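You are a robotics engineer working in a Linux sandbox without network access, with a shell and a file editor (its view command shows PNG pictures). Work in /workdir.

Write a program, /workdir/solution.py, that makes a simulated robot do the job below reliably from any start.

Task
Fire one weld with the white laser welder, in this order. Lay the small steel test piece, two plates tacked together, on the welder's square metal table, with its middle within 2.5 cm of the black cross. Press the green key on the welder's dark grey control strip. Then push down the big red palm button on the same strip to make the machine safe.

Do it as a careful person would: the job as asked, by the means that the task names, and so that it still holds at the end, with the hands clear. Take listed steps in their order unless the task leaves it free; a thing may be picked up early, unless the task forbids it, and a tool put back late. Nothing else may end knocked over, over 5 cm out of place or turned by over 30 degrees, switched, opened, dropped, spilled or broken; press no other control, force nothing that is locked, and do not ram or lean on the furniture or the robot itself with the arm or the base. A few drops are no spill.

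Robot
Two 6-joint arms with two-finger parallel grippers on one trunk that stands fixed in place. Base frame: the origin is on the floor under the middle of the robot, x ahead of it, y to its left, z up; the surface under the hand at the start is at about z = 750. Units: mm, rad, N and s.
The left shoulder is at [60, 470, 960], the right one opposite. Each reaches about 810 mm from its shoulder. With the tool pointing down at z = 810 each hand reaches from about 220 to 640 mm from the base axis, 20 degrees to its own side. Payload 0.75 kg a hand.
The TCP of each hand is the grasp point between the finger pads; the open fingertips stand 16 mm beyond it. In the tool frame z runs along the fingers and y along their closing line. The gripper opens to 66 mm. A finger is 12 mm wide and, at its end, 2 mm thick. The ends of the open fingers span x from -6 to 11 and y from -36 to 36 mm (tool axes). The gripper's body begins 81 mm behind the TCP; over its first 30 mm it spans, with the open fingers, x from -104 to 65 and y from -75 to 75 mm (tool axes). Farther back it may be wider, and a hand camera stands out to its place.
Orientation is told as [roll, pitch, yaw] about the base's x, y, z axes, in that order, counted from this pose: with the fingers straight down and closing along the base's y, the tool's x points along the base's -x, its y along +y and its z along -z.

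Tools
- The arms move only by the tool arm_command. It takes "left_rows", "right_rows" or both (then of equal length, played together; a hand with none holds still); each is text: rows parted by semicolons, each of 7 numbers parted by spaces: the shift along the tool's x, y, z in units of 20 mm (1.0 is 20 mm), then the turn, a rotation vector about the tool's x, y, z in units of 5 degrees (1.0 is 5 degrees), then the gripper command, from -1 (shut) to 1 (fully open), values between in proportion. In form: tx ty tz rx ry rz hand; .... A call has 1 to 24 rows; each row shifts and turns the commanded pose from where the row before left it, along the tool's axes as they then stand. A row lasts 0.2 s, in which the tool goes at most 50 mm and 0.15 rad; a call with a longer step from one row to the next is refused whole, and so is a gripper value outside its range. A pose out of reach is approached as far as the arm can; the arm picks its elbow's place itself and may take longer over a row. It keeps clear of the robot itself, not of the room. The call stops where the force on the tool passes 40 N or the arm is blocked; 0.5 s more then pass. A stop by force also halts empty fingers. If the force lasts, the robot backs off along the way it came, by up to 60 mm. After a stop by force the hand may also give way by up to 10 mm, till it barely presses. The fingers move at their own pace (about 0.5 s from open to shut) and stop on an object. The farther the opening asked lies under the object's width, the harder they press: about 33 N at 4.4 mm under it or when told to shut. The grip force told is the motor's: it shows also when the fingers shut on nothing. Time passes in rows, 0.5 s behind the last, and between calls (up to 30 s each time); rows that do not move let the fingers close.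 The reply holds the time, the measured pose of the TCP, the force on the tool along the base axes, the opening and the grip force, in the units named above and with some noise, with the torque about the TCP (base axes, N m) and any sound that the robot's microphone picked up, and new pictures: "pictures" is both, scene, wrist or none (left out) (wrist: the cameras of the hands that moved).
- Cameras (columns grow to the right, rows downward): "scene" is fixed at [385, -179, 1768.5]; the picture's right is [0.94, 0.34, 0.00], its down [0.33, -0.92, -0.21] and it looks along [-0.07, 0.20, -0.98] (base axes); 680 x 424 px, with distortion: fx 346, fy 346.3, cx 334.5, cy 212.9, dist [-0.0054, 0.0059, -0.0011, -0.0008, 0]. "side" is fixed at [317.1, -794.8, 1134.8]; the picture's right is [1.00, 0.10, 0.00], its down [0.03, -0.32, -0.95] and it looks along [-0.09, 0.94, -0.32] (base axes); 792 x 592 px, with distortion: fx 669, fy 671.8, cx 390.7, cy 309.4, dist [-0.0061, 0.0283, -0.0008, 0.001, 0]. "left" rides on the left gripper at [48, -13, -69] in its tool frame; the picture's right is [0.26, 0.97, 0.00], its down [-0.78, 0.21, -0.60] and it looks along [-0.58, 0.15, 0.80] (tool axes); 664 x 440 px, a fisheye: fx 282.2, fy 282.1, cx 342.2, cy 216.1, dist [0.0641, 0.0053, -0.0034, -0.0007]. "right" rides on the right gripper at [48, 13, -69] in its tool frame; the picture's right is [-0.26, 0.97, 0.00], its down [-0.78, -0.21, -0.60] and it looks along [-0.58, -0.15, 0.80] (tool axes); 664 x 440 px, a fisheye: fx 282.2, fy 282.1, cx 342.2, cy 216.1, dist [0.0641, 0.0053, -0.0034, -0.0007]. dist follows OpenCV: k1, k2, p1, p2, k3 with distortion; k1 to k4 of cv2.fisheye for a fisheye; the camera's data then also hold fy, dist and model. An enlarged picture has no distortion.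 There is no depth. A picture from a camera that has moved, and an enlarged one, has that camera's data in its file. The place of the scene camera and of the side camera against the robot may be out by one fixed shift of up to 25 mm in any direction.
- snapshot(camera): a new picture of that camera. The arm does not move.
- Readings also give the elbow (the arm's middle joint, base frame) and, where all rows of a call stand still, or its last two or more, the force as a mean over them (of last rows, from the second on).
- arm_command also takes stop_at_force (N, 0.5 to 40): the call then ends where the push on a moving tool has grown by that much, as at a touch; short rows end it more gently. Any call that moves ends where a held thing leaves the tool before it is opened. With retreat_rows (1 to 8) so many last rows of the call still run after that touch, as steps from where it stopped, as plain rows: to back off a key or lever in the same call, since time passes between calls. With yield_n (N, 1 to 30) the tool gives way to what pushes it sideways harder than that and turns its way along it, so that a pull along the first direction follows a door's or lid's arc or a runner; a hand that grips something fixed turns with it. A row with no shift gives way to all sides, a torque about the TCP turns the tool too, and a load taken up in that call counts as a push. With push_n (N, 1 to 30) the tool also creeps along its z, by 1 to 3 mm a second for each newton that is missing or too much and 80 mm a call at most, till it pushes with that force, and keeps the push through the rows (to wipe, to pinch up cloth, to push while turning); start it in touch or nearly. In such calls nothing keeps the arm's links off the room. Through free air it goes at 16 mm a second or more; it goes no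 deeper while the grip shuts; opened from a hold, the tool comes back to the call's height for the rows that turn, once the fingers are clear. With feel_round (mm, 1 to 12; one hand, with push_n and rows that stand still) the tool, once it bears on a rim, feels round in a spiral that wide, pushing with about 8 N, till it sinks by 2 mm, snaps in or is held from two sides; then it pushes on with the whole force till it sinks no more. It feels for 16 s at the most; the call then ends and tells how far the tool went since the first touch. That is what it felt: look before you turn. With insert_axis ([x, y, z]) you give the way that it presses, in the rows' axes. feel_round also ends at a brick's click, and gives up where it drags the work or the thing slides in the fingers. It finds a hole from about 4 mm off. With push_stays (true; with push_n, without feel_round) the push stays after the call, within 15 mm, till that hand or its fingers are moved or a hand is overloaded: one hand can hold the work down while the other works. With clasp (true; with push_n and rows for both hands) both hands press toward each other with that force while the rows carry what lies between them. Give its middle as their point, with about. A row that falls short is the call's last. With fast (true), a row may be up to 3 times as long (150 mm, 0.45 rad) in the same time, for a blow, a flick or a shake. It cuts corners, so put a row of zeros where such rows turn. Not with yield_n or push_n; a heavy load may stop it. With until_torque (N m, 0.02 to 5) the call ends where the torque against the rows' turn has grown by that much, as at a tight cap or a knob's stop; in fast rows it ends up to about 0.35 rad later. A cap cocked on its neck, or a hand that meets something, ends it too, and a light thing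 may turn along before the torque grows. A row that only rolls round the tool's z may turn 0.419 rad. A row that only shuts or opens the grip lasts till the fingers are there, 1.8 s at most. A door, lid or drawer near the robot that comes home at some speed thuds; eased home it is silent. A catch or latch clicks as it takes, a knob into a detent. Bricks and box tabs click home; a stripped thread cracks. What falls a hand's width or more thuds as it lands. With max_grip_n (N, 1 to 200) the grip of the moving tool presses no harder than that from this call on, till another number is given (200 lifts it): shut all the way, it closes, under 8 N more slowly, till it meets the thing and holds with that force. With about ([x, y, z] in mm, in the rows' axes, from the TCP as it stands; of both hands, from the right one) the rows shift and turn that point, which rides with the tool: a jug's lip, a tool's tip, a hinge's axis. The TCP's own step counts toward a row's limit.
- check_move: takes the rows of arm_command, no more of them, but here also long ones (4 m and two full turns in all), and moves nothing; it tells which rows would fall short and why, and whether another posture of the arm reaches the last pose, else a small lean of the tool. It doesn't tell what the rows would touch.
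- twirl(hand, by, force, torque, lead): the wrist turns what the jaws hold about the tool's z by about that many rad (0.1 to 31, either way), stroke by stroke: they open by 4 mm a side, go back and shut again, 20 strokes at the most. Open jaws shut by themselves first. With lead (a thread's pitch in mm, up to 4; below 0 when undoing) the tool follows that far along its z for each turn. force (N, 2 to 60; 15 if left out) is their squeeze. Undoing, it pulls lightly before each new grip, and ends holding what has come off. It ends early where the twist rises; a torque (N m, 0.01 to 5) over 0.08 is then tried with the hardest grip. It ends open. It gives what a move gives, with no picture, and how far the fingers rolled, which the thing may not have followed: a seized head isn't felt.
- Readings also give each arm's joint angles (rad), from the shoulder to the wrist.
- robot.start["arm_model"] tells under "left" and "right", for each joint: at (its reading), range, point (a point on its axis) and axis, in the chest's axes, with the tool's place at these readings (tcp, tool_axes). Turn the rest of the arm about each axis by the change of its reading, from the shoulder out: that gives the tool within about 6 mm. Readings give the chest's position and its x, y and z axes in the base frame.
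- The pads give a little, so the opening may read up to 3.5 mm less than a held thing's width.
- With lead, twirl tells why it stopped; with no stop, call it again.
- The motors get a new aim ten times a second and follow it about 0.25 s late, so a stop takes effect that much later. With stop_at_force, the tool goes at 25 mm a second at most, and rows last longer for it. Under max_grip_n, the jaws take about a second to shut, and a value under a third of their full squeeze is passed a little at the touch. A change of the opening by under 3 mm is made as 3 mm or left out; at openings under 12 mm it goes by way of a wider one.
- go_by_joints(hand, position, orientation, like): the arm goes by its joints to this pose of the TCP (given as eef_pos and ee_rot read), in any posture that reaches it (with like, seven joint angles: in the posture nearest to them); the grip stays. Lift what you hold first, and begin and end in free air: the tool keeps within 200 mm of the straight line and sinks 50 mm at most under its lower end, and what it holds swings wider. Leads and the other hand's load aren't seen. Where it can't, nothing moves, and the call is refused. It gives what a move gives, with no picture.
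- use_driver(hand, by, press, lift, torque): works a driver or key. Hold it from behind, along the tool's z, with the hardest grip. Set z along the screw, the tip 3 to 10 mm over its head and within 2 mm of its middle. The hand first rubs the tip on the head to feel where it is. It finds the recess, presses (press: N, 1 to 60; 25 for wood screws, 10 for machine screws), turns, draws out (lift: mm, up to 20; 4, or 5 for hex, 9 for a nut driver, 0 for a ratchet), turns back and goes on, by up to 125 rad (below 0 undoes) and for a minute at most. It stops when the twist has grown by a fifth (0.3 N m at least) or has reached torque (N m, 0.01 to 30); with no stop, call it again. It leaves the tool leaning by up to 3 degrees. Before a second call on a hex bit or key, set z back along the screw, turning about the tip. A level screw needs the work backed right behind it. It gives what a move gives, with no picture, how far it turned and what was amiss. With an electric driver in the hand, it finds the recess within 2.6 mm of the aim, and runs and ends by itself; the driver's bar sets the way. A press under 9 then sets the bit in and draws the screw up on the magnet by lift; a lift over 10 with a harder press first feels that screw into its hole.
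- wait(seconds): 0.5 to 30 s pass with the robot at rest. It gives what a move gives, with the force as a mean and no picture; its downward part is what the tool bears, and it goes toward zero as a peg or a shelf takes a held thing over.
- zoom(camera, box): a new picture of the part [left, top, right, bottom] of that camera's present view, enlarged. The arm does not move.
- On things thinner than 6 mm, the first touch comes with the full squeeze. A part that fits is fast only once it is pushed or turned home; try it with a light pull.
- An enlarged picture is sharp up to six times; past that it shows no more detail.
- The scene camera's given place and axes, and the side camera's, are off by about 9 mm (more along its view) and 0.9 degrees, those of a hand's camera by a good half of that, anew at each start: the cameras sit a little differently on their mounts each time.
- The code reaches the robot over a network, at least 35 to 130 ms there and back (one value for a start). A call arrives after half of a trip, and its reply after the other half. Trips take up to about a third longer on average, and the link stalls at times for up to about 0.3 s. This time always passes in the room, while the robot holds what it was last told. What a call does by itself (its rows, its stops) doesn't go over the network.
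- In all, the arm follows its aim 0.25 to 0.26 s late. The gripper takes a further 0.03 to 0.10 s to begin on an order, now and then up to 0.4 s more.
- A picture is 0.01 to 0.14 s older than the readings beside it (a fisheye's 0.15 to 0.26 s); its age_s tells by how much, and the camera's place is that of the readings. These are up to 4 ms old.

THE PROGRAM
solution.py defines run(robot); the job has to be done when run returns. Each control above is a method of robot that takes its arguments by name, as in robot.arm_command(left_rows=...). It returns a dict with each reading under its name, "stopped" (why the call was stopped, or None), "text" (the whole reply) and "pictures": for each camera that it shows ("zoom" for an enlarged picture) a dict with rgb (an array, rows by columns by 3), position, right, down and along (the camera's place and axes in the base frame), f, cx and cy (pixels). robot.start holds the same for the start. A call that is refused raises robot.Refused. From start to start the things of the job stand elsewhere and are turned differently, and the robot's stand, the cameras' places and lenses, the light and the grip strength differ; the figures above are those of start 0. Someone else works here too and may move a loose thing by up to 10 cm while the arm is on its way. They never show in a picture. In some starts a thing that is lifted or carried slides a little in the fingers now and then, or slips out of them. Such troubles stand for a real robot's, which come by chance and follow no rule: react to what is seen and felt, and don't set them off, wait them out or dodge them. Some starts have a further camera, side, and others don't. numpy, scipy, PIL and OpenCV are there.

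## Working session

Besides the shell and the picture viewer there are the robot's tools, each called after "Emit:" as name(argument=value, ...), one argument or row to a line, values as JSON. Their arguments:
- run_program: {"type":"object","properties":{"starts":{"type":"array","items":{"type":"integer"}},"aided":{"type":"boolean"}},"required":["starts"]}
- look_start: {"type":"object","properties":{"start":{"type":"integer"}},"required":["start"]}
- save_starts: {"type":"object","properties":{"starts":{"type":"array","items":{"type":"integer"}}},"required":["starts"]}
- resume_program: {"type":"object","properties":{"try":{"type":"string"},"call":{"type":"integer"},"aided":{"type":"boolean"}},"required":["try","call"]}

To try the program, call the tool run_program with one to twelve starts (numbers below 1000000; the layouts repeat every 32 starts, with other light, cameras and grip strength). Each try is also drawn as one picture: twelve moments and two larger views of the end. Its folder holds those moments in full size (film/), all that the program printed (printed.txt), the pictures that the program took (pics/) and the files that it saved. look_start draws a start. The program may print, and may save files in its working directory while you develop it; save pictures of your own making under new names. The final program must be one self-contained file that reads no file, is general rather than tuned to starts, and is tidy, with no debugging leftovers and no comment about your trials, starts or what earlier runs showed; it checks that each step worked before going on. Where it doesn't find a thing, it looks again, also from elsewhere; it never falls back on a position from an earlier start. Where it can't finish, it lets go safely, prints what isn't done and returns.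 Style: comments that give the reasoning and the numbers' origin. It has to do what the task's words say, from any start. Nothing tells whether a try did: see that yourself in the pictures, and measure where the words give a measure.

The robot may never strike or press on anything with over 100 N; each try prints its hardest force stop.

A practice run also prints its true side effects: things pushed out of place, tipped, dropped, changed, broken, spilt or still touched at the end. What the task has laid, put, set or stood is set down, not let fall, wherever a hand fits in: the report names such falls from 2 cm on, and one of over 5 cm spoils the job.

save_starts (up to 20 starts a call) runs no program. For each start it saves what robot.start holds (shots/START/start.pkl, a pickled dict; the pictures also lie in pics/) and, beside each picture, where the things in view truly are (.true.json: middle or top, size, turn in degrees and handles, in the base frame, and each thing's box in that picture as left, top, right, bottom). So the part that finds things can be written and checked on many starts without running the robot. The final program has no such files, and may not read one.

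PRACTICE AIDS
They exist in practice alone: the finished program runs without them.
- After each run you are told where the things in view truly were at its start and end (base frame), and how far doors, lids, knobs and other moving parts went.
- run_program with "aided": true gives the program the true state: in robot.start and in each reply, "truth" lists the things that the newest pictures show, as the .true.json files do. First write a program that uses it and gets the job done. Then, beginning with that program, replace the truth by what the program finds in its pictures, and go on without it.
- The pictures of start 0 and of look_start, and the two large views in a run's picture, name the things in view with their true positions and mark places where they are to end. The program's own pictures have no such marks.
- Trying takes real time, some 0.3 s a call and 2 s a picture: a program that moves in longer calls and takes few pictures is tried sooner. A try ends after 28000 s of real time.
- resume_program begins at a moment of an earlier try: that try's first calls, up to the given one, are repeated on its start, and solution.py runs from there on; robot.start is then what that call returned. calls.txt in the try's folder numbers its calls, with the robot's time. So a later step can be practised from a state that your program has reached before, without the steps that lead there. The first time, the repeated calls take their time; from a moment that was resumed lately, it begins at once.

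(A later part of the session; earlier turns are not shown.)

View /workdir/v/m.png

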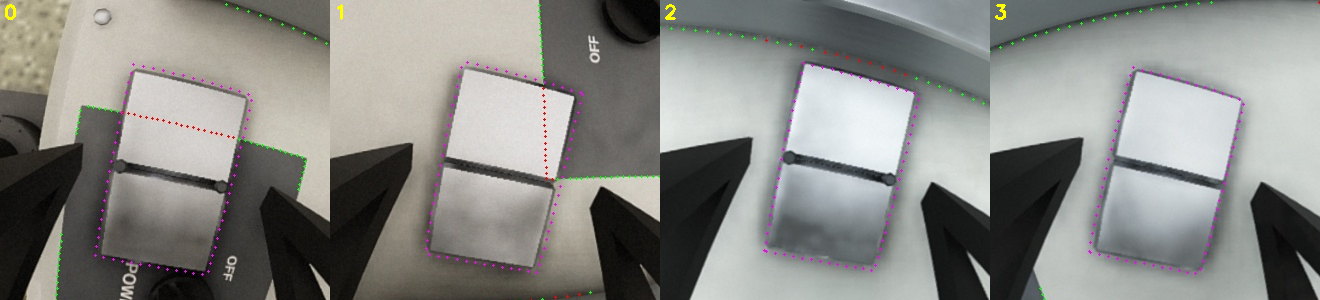

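```bash
cd /workdir && ls && cat build.py && wc -l src/*.py && cat src/0_head.py src/a_core.py src/b_model.py src/c_view.py 2>/dev/null
```

```text
an.py
an0.pkl
an18.pkl
an2.py
an3.py
ba.py
build.py
cam.py
ed.py
exp_drop.py
exp_far.py
exp_lens.py
exp_right.py
f.txt
fit0.py
geo.py
kin.py
lg.sh
lib.py
m.py
mont.py
o0.txt
o1.txt
old_gather.py
pics
runs
shots
sl.py
solution.py
src
src_v1
src_v2
st.py
st2.py
start0
t1.py
t10.py
t11.py
t11b.py
t12.py
t13.py
t14.py
t15.py
t16.py
t17.py
t18.py
t19.py
t2.py
t20.py
t21.py
t22.py
t23.py
t24.py
t25.py
t26.py
t27.py
t28.py
t29.py
t3.py
t30.py
t31.py
t32.py
t33.py
t34.py
t4.py
t5.py
t6.py
t7.py
t8.py
t9.py
tc.py
tr.py
v
w.txt
import sys,glob
fs=sorted(glob.glob('/workdir/src/[0a-y]*.py'),key=lambda f:f.replace('d0','d!'))
if 'dev' in sys.argv: fs.append('/workdir/src/z_dev.py')
s=''.join(open(f).read() for f in fs); compile(s,'solution.py','exec'); open('/workdir/solution.py','w').write(s); print(s.count('\n'),'lines')
   63 src/a_core.py
   97 src/b_model.py
  181 src/c_view.py
   47 src/d0_welder.py
   21 src/d1_display.py
  104 src/d_find.py
   88 src/e_plan.py
  276 src/f_arm.py
  140 src/g_grasp.py
  279 src/h_job.py
   86 src/z_dev.py
 1382 total
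import itertools
from collections import namedtuple

import cv2
import numpy as np
from scipy import ndimage
from scipy.spatial.transform import Rotation

UP = np.array([0.0, 0.0, 1.0])


class Trouble(Exception):
    """A step that did not work out."""


# ------------------------------------------------------------------ poses
def pose(position=(0, 0, 0), axes=np.eye(3)):
    T = np.eye(4)
    T[:3, :3], T[:3, 3] = axes, position
    return T


def nudge(step):
    """The pose change of a shift (first three) and a rotation vector (last three)."""
    return pose(step[:3], Rotation.from_rotvec(step[3:6]).as_matrix())


def between(A, B):
    """The step, in A's axes, with A @ nudge(step) == B."""
    D = np.linalg.inv(A) @ B
    return np.r_[D[:3, 3], Rotation.from_matrix(D[:3, :3]).as_rotvec()]


def turn(axes, *angles):
    """Turns about the named axes, each riding on the one before."""
    R = np.eye(3)
    for axis, angle in zip(axes, angles):
        R = R @ cv2.Rodrigues(angle * np.eye(3)["XYZ".index(axis)])[0]
    return R


def carry(T, points):
    return np.asarray(points, float) @ T[:3, :3].T + T[:3, 3]


def raised(T, height):
    return pose(height * UP) @ T


def apart(A, B):
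    return np.linalg.norm((A - B)[:3, 3])


def corners(xs, ys, zs):
    return np.array(list(itertools.product(xs, ys, zs)), float)


def rings(centre, *radii_and_heights):
    a = np.linspace(0, 2 * np.pi, 24, endpoint=False)
    return np.vstack([np.c_[centre[0] + r * np.cos(a), centre[1] + r * np.sin(a), np.full(24, z)]
                      for r, z in radii_and_heights])


# ------------------------------------------------------------------ the welder
# Its own frame: the origin lies under the cross, x runs to its back and y to the
# left along the strip; heights are those of the base frame. The dimensions were
# measured from pictures of the machine. Where it stands is found anew each run.
BENCH, TABLE = 750.0, 790.0
TABLE_LOW, TABLE_HIGH = np.array([-130.0, -160.0]), np.array([150.0, 160.0])
CROSS = TABLE * UP
KEY = np.array([-90.0, -420.0, 760.0])          # middle of the top face
RED = np.array([-90.0, -700.0, 789.0])
DISPLAY = pose((127, -524, 805), np.array([[0, 0, -1], [0, -1, 0], [-1, 0, 0]]))   # x runs down
WORDS = ("NO WORK", "READY", "RUN 50%", "DONE", "E-STOP")
WELD_TIME = 6.0     # the display counts up to 100% in this time

DARK, BLUE, GREEN, REDDISH, YELLOW, BLACK = range(6)    # the layers of a View
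# A convex solid, the layer in which it stands out, the pixels between its outline
# points, and the height below which the outline is not used.
Part = namedtuple("Part", "solid layer spacing above", defaults=[-np.inf])
PARTS = {
    "strip": Part(corners((-150, -45.5), (-780, -219.7), [750.2]), DARK, 6),
    "table": Part(corners(*zip(TABLE_LOW, TABLE_HIGH), (BENCH, TABLE)), DARK, 12),
    "scorch": Part(corners((-90, 89), (-99.5, 100), [790.4]), DARK, 16),
    "cross x": Part(corners((-25.4, 25.4), (-3.5, 3.5), [791.2]), DARK, 6),
    "cross y": Part(corners((-3.5, 3.5), (-25.4, 25.4), [791.2]), DARK, 6),
    "blue box": Part(np.vstack([corners((130.4, 429.5), (-692, -357), (758, 853)),
                                corners((137, 422), (-699, -350), (758, 853)),
                                corners((137, 422), (-692, -357), (751, 860))]), BLUE, 8),
    "key": Part(rings(KEY, (10.6, 753), (10.6, 759.6)), GREEN, 3),
    "collar": Part(rings(RED, (29.3, 751.5)), YELLOW, 6),
    "red button": Part(rings(RED, (14, 770.5), (19.8, 777.5), (19.8, 783.3), (11, 790)), REDDISH, 4),
}

# What the arm has to keep off: low corner, high corner, and a radius added in plan.
OBSTACLES = np.array([
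    (-170, -1300, 0, 600, 400, BENCH, 0),
    (*TABLE_LOW, 0, *TABLE_HIGH, TABLE, 0),
    (135, -695, 0, 425, -355, 860, 5),          # blue box
    (-70, -110, 1168, 400, 315, 1700, 0),       # head
    (0, 0, 1040, 0, 0, 1170, 35),               # lens
    (155, 110, 0, 420, 350, 1400, 0),           # column
    (-90, -300, 0, -90, -300, 776, 17),         # main switch
    (*KEY[:2], 0, *KEY[:2], 772, 15),           # taller than it is: a brush would fire it
    (*RED[:2], 0, *RED[:2], 792, 22),
    (280, 580, 0, 280, 580, 1150, 120),         # gas bottle
    (-170, -1300, 0, 600, -850, 800, 0),        # things on the next bench
] + [(*(p - 7), *(p + 7), 0) for p in np.vstack([          # copper gas pipe
    np.linspace((31, 29, 965), (72, 52, 1010), 6),
    np.linspace((85, 57, 1018), (170, 88, 1068), 6)])], float)
STANDING = OBSTACLES[1:]    # all but the bench
# The robot's own platform and the foot of the arm, as seen from a shoulder.
PLATFORM = np.array([(-600, -1100, -900, 110, 1100, -127, 0), (0, 0, -900, 0, 0, 30, 70)], float)

PIECE = np.array([80.0, 50.0, 8.0])     # the seam runs across the middle of its length
PIECE_SOLID = corners((-0.5, 0.5), (-0.5, 0.5), (0, 1)) * PIECE


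def support(xy):
    """The height of what lies under a point of the welder's top."""
    return TABLE if np.all((TABLE_LOW < xy[:2]) & (xy[:2] < TABLE_HIGH)) else BENCH


# ------------------------------------------------------------------ the hand
# In tool axes, measured from enlarged pictures of the gripper.
OPEN = 66.0
TIPS = np.array([4.0, 0.0, 16.0])       # midway between the fingers' ends
# Cuts through a finger: z, its span in x, its span outward from half the opening.
FINGER_CUTS = np.array([(16, -0.8, 8.9, -0.1, 1.5), (-15, -11.7, 15.2, 2.8, 14.7),
                        (-44, -25, 31, 3, 24), (-56, -29, 31, 3, 24), (-76, -22, 22, 3, 24)])
HAND_BOXES = [((-24, 24), (-75, 75), (-102, -75)),          # rail
              ((-25, 25), (-22, 22), (-190, -102)),         # motors
              ((42, 65), (-24, 24), (-92, -68))]            # wrist camera
BRACKET = np.array([(-103, -97), (-116, -120), (-72, -142), (-62, -116), (-30, -130)])  # x, z


def fingers(opening, cuts):
    one = np.vstack([corners(c[1:3], c[3:5] + opening / 2, c[:1]) for c in cuts])
    return [one, one * (1, -1, 1)]


def box_skin(spans):
    grid = corners(*[np.linspace(a, b, int((b - a) / 22) + 2) for a, b in spans])
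    return grid[((grid == grid.min(0)) | (grid == grid.max(0))).any(1)]


FINE_CUTS = np.vstack([np.linspace(a, b, 3, endpoint=False)
                       for a, b in zip(FINGER_CUTS, FINGER_CUTS[1:])])
HAND_SKIN = np.vstack([box_skin(b) for b in HAND_BOXES]
                      + [corners([x], (-23, 0, 23), [z]) for x, z in BRACKET])
PIECE_SKIN = box_skin(zip(PIECE_SOLID.min(0), PIECE_SOLID.max(0)))


def tool_pose(tips, yaw, lean):
    """The tool with its fingers' lowest corner at tips, pointing down and leaning by
    lean toward the heading yaw. The closing line stays level."""
    axes = turn("ZY", yaw, np.pi - lean)
    return pose(tips - axes @ TIPS + 5 * abs(np.sin(lean)) * UP, axes)


# ------------------------------------------------------------------ pictures
class View:
    """A picture with its lens, and its colour layers for outline fitting."""

    def __init__(self, picture):
        self.lens = picture
        self.given = pose(picture["position"], Rotation.from_matrix(
            np.c_[picture["right"], picture["down"], picture["along"]]).as_matrix())
        self.camera = None      # its pose in the welder's frame, once that is known
        self.shown = {}         # part -> (outline points in view, share of them found)
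        rgb = cv2.GaussianBlur(picture["rgb"].astype(np.float32), (0, 0), 0.7)
        # The bright part of any view is white paint or steel: scaling by it takes
        # out exposure and colour cast.
        level = rgb.min(2)
        low, high = np.percentile(level, [75, 95])
        rgb /= np.median(rgb[(level >= low) & (level <= high)], axis=0) + 1
        r, g, b = rgb.transpose(2, 0, 1)
        self.grey = rgb.mean(2)
        size = rgb.max(2) + 0.1
        # BLACK is flat below the fingers' own grey, so that only their outlines show.
        self.layers = np.stack([-np.log(self.grey + 0.15), (b - np.maximum(r, g)) / size,
                                (g - np.maximum(r, b)) / size, (r - np.maximum(g, b)) / size,
                                (np.minimum(r, g) - b) / size, -1.5 * np.clip(self.grey, 0.2, 0.6)])
        self.usable = np.zeros(level.shape, np.uint8)
        self.usable[2:-2, 2:-2] = 1
        if picture.get("model") == "fisheye":       # black outside the image circle
            v, u = np.indices(level.shape)
            half = level.shape[1] / 2
            self.usable[np.hypot(u - half, v - level.shape[0] / 2) > half - 6] = 0

    def pixels(self, camera, points):
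        c = (np.asarray(points, float) - camera[:3, 3]) @ camera[:3, :3]
        lens, d = self.lens, self.lens.get("dist", np.zeros(5))
        if lens.get("model") == "fisheye":
            r = np.hypot(c[..., 0], c[..., 1]) + 1e-9
            t = np.minimum(np.arctan2(r, c[..., 2]), 1.7)
            k = t * np.polyval([d[3], d[2], d[1], d[0], 1], t * t) / r
            x, y = c[..., 0] * k, c[..., 1] * k
        else:
            depth = np.maximum(c[..., 2], 1.0)
            a, b = c[..., 0] / depth, c[..., 1] / depth
            r2 = a * a + b * b
            k = np.polyval([d[4], d[1], d[0], 1], np.minimum(r2, 2))
            x = a * k + 2 * d[2] * a * b + d[3] * (r2 + 2 * a * a)
            y = b * k + d[2] * (r2 + 2 * b * b) + 2 * d[3] * a * b
        return np.stack([lens["cx"] + lens["f"] * x,
                         lens["cy"] + lens.get("fy", lens["f"]) * y], -1)

    def flatten(self, camera, image, plane, xs, ys):
        """An image of this view as it lies on a plane (rows: x), and where it is usable."""
        grid = np.stack([*np.meshgrid(xs, ys, indexing="ij"), np.zeros((len(xs), len(ys)))], -1)
        uv = self.pixels(camera, carry(plane, grid)).astype(np.float32)
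        return cv2.remap(image, uv, None, cv2.INTER_LINEAR), self.sees(uv)

    def sees(self, uv):
        return ndimage.map_coordinates(self.usable, [uv[..., 1], uv[..., 0]], order=0) > 0

    def hide(self, camera, solid):
        """Leave out the pixels that a convex solid covers, and a rim round them."""
        points, _ = outline(solid, camera[:3, 3])
        shape = np.round(self.pixels(camera, points)).astype(np.int32)
        cv2.fillPoly(self.usable, [shape], 0)
        cv2.polylines(self.usable, [shape], True, 0, 9)


def outline(solid, eye):
    """Points 0.5 mm apart round a convex solid as seen from eye, and their tangents."""
    ahead = np.clip(eye, solid.min(0), solid.max(0)) - eye
    if not ahead.any():
        ahead = solid.mean(0) - eye
    local = Rotation.align_vectors([UP], [ahead])[0].apply(solid - eye)
    flat = (local[:, :2] / np.maximum(local[:, 2:], 1e-3)).astype(np.float32)
    ring = solid[cv2.convexHull(flat, returnPoints=False)[:, 0]]
    points, tangents = [], []
    for a, b in zip(ring, np.roll(ring, -1, 0)):
        length = np.linalg.norm(b - a)
        count = int(2 * length) + 1
        points.append(a + (b - a) * ((np.arange(count) + 0.5) / count)[:, None])
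        tangents.append(np.tile((b - a) / (length + 1e-9), (count, 1)))
    return np.vstack(points), np.vstack(tangents)


def behind_table(points, eye):
    rise = (TABLE - points[:, 2:]) / np.maximum(eye[2] - points[:, 2:], 1)
    crossing = (points + rise * (eye - points))[:, :2]
    return ((rise > 0) & (TABLE_LOW - 3 < crossing) & (crossing < TABLE_HIGH + 3)).all(1)


class Edges:
    """The outlines of some parts in one view, as points a few pixels apart."""

    def __init__(self, view, camera, parts):
        self.view = view
        found = []
        for name, part in parts.items():
            points, tangents = outline(part.solid, camera[:3, 3])
            uv = view.pixels(camera, points)
            way = view.pixels(camera, points + 0.5 * tangents) - uv
            length = np.linalg.norm(way, axis=1) + 1e-9
            keep = np.diff(np.cumsum(length) // part.spacing, prepend=0) > 0
            keep &= view.sees(uv) & (points[:, 2] >= part.above)
            if name != "table" and "table" in parts:
                keep &= ~behind_table(points, camera[:3, 3])
            outward = np.c_[way[:, 1], -way[:, 0]] / length[:, None]
            found.append((points[keep], outward[keep], np.full(keep.sum(), part.layer),
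                          np.full(keep.sum(), name)))
        self.points, self.outward, self.layer, self.part = map(np.concatenate, zip(*found))

    def contrast(self, uv, reach):
        """How much more of its part's colour lies inside each point than outside."""
        rows, columns = self.view.usable.shape
        total, usable = 0, 1
        for side in (1, -1):
            at = uv - side * reach * self.outward
            u, v = np.clip(at[..., 0], 0, columns - 1), np.clip(at[..., 1], 0, rows - 1)
            total = total + side * ndimage.map_coordinates(
                self.view.layers, [np.broadcast_to(self.layer, u.shape), v, u],
                order=int(reach < 2))
            usable = usable & self.view.usable[v.astype(int), u.astype(int)]
        # The steel table may show lighter or darker than what lies behind it.
        return np.where(self.part == "table", np.abs(total), total) * usable

    def match(self, camera, reach):
        """The best edge within reach pixels of each point, and whether it is one."""
        uv = self.view.pixels(camera, self.points)
        offsets = np.arange(-reach, reach + 0.1, 0.25)
        strength = self.contrast(uv + offsets[:, None, None] * self.outward, 1.2)
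        best = (strength * (1 - 0.5 * (offsets[:, None] / reach) ** 2)).argmax(0)
        return uv + offsets[best, None] * self.outward, strength.max(0) > 0.08


def refine(view, guess, spread, parts, step):
    """Pull the parts' outlines onto the picture's edges by moving the camera."""
    prior = np.linalg.inv(spread)
    for reach in (12, 8, 5, 3, 3):
        edges = Edges(view, guess @ nudge(step), parts)
        target, real = edges.match(guess @ nudge(step), reach)

        def misses(s):
            uv = view.pixels(guess @ nudge(s), edges.points)
            return ((uv - target) * edges.outward).sum(1)

        # Near parts show the last half millimetre of the measured dimensions as pixels.
        distance = np.linalg.norm(edges.points - guess[:3, 3], axis=1)
        slack = np.hypot(1, 0.5 * view.lens["f"] / distance)
        slope = np.stack([misses(step + 1e-4 * e) - misses(step) for e in np.eye(6)], 1) / 1e-4
        for _ in range(4):
            miss = misses(step)
            # Neighbouring points err together, so each counts as good to 2 pixels only.
            weight = real / (1 + (3 * miss / reach / slack) ** 2) ** 2 / (2 * slack) ** 2
            knowledge = prior + slope.T @ (weight[:, None] * slope)
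            step = step - np.linalg.solve(knowledge, slope.T @ (weight * miss) + prior @ step)
    on = real & (np.abs(misses(step)) < 1.4 * slack)
    shown = {name: ((edges.part == name).sum(), on[edges.part == name].mean())
             for name in set(edges.part)}
    return Fit(on.sum() - 0.5 * step @ prior @ step, step, np.linalg.inv(knowledge), shown,
               on.sum(), on.sum() / max(len(on), 1))


Fit = namedtuple("Fit", "merit step spread shown points share")


def convincing(fit):
    """A right fit puts half or more of the outline points on edges, a wrong one a third."""
    return fit.points >= 30 and fit.share >= 0.42


def fit_camera(view, guess, spread, parts):
    """The step from a guessed camera pose (covariance: spread) to the true one.

    Poses drawn from the spread are ranked by coarse contrast, and the best are
    refined, since a single descent can catch on the wrong edge.
    """
    edges = Edges(view, guess, parts)
    steps = np.random.default_rng(0).multivariate_normal(np.zeros(6), 1.5 * spread, 1500)
    uv = np.array([view.pixels(guess @ nudge(s), edges.points) for s in steps])
    rank = np.argsort(-sum(np.clip(edges.contrast(uv, r), -0.3, 0.3).sum(1) for r in (5, 14)))
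    fits = [refine(view, guess, spread, parts, s) for s in [np.zeros(6), *steps[rank[:7]]]]
    return max(fits, key=lambda fit: fit.merit)
```

```bash
cd /workdir && cat src/d0_welder.py src/d1_display.py src/d_find.py
```

```text
# ------------------------------------------------------------------ finding the welder
def colour_spots(view):
    """(place on the welder, place in the base frame) of the key, the red button and the
    blue box: the best spots of their colour and size, at their height."""
    xs, ys = np.arange(100, 1000, 4.0), np.arange(-800, 800, 4.0)
    for name in ("key", "red button", "blue box"):
        solid, layer = PARTS[name][:2]
        top = np.r_[solid.mean(0)[:2], solid[:, 2].max() - 3]
        flat, usable = view.flatten(view.given, view.layers[layer], pose(top * UP), xs, ys)
        flat, size = np.clip(flat - 0.1, 0, 0.3) * usable, np.ptp(solid[:, 0]) / 12
        response = ndimage.gaussian_filter(flat, size) - ndimage.gaussian_filter(flat, 2 * size)
        row, column = np.unravel_index(response.argmax(), response.shape)
        if response.max() > 0.02:
            yield complex(*top[:2]), complex(xs[row], ys[column])


def find_welder(views):
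    """The welder's pose in the base frame, or None. Any two spots propose one; the
    proposals that most spots agree with are checked against the welder's outlines."""
    spots = np.array([spot for view in views for spot in colour_spots(view)]).reshape(-1, 2)
    proposals = []
    for (a, seen_a), (b, seen_b) in itertools.combinations(spots, 2):
        if a != b and abs(abs(seen_a - seen_b) - abs(a - b)) < 50:
            spin = np.exp(1j * np.angle((seen_a - seen_b) / (a - b)))
            origin = (seen_a + seen_b - spin * (a + b)) / 2
            votes = np.exp(-(np.abs(origin + spin * spots[:, 0] - spots[:, 1]) / 45) ** 2).sum()
            proposals.append((votes, pose((origin.real, origin.imag, 0),
                                          turn("Z", np.angle(spin)))))
    for _, welder in sorted(proposals, key=lambda p: -p[0])[:4]:
        for view in views:
            if place_camera(view, welder):
                # The welder stands level: keep only the place and heading of its middle.
                seen, middle = view.given @ np.linalg.inv(view.camera), np.array([0, -350, BENCH])
                axes = turn("Z", np.arctan2(seen[1, 0], seen[0, 0]))
                return pose((carry(seen, middle) - axes @ middle) * (1, 1, 0), axes)
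    return None


def place_camera(view, welder):
    """Find where a picture was taken from, given roughly where the welder stands."""
    guess = np.linalg.inv(welder) @ view.given
    fit = fit_camera(view, guess, np.diag([20.0] * 3 + [0.04, 0.04, 0.07]) ** 2, PARTS)
    if convincing(fit):
        view.camera, view.shown = guess @ nudge(fit.step), fit.shown
    return convincing(fit)


# ------------------------------------------------------------------ the display
def read_display(view):
    """The word on the welder's display, or None if it is none of the known ones."""
    def shape(image):
        rows, columns = np.nonzero(image > 0.5 * image.max())
        word = image[rows.min():rows.max() + 1, columns.min():columns.max() + 1]
        word = cv2.resize(word.astype(np.float32), (96, 20), interpolation=cv2.INTER_AREA)
        return cv2.GaussianBlur(word, (0, 0), 1).ravel()

    # The letters are the only thing with red in it, on black inside a blue face.
    seen, _ = view.flatten(view.camera, view.lens["rgb"][..., 0] + 1.0, DISPLAY,
                           np.arange(-27, 27, 0.5), np.arange(-92, 92, 0.5))
    likeness = {None: 0.4}
    for word in WORDS:
        # This font's hyphen is far wider than the display's; its full stop fits.
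        drawn = cv2.putText(np.zeros((100, 400), np.uint8), word.replace("-", "."), (10, 70),
                            cv2.FONT_HERSHEY_SIMPLEX, 2, 255, 7)
        likeness[word] = np.corrcoef(shape(seen), shape(drawn))[0, 1]
    return max(likeness, key=likeness.get)


# ------------------------------------------------------------------ the test piece
def piece_scores(flat, usable, places):
    """How well places (row, column, heading) in a 1 mm top view match the piece, up to 1.

    Steel mirrors the room, so it may be lighter or darker than what it lies on. What
    always holds: a dark seam, plain plates beside it, and some edge all round.
    """
    cos, sin = np.cos(places[:, 2:]), np.sin(places[:, 2:])

    def at(along, across, image=flat):
        along, across = np.broadcast_arrays(along, across)
        return ndimage.map_coordinates(image, [places[:, :1] + cos * along - sin * across,
                                               places[:, 1:2] + sin * along + cos * across],
                                       order=1)

    def busy(line, outward):
        """How much the brightness changes at a line, from 0 to 1. The plates' edges are
        rounded, so they show a little inside the outline."""
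        values = [at(*(line + step * outward).T) for step in (-3.5, -1.5, 0.5)]
        swing = np.maximum(np.ptp(values, axis=0) - 0.015, 0)
        return (swing / (swing + 0.08) * at(*line.T, usable)).mean(1)

    def groove(across):
        return np.minimum(at(-6, across), at(6, across)) - at(0, across)

    across = np.linspace(-22, 22, 10)
    depth, overrun = groove(across), np.maximum(groove([-30.0, 30.0]), 0)
    seam = ((depth / (np.abs(depth) + 0.1) * at(0, across, usable)).mean(1)
            - 0.5 * (overrun / (overrun + 0.2)).mean(1))
    # Each plate needs all its three outer edges, or an end's shadow passes for the seam.
    rim = 1
    for a, b, outward in (((40, -18), (40, 18), (1, 0)), ((7, 25), (35, 25), (0, 1)),
                          ((7, -25), (35, -25), (0, -1))):
        for plate in (-1, 1):
            line, out = plate * np.linspace(a, b, 7), plate * np.array(outward)
            hidden = 1 - at(*line.T, usable).mean(1)
            rim *= np.maximum(busy(line, out) - busy(line - 11 * out, out) + 0.2 * hidden, 0.03)
    return np.sqrt(np.maximum(seam, 0) * rim ** (1 / 6))


def match_piece(view, plane, within):
    """(score, pose of the middle of its underside) for the best match that lies on a
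    plane, within some millimetres of the plane's origin in x and y."""
    xs, ys = (np.arange(-half - 50, half + 50) for half in np.broadcast_to(within, 2))
    flat, usable = view.flatten(view.camera, -view.layers[DARK],
                                plane @ pose((PIECE[2] - 1) * UP), xs, ys)
    flat, usable = cv2.GaussianBlur(flat, (0, 0), 0.6), usable.astype(np.float32)
    lines = np.minimum(cv2.morphologyEx(flat, cv2.MORPH_BLACKHAT, np.ones((11, 11))), 0.25)
    # Candidates, at half size: thin dark lines of the seam's length, clear all round.
    lines = cv2.pyrDown(lines * usable)
    u, v = 2 * np.indices((37, 37)) - 36
    headings = np.radians(np.arange(0, 180, 7.5))
    responses = []
    for h in headings:
        a, b = np.abs(u * np.cos(h) + v * np.sin(h)), np.abs(v * np.cos(h) - u * np.sin(h))
        seam = (a < 1.5) & (b < 25)
        clear = ((a > 7) & (a < 17) & (b < 19)) | ((a < 5) & (b > 29) & (b < 35))
        responses.append(cv2.filter2D(lines, -1, seam / seam.sum() - clear / clear.sum()))
    response, heading = np.max(responses, 0), headings[np.argmax(responses, 0)]
    peaks = np.argwhere((response == ndimage.maximum_filter(response, 7)) & (response > 0.03))
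    best, where = 0.0, None
    for row, column in sorted(peaks, key=lambda p: -response[tuple(p)])[:25]:
        place = np.array([2 * row, 2 * column, heading[row, column]])
        for size in (2.0, 1.0, 0.4):
            steps = corners(range(-1, 2), range(-3, 4), range(-2, 3)) * (0.7, 1, 0.02) * size
            places = place + steps @ turn("Z", place[2]).T
            scores = piece_scores(flat, usable, places)
            place = places[scores.argmax()]
        middle = np.array([xs[0] + place[0], ys[0] + place[1], 0])
        if scores.max() > best and np.all(np.abs(middle[:2]) < within):
            spin = (place[2] + np.pi / 2) % np.pi - np.pi / 2       # its ends look alike
            best, where = scores.max(), plane @ pose(middle, turn("Z", spin))
    return best, where


def sightings(view):
    """(score, pose) of the best match on the bench, on the table, and leaning from the
    one to the other, as it may after a slip."""
    for middle, within in (((80, -200, BENCH), (250, 440)), ((10, 0, TABLE), (140, 160))):
        score, piece = match_piece(view, pose(middle), within)
        if score and support(piece[:, 3]) == middle[2]:
            yield score, piece
    step = TABLE - BENCH
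    score, piece = match_piece(view, pose((10, TABLE_LOW[1] - 32, BENCH + step / 2)), (160, 22))
    if score:
        tilt = -np.sign(piece[1, 0]) * np.arcsin(step / PIECE[0])
        yield match_piece(view, piece @ pose(axes=turn("Y", tilt)), 12)


def find_piece(views):
    """The piece's pose, or None. In full view it scores 0.5 to 0.85, other things less.
    One view can mistake its height; the pose that most views bear out is taken."""
    found = [piece for view in views for score, piece in sightings(view) if score > 0.48]
    return max(found, key=lambda piece: sum(match_piece(view, piece, 8)[0] ** 2 for view in views),
               default=None)


def confirm_piece(view, piece, within=10):
    """The piece's pose if it is about where it is thought to be, else None. A lower
    score will do here, for the fingers or the picture's border may cut it."""
    score, seen = match_piece(view, piece, within)
    return seen if score > 0.36 and abs(between(piece, seen)[5]) < 0.02 * within else None
```

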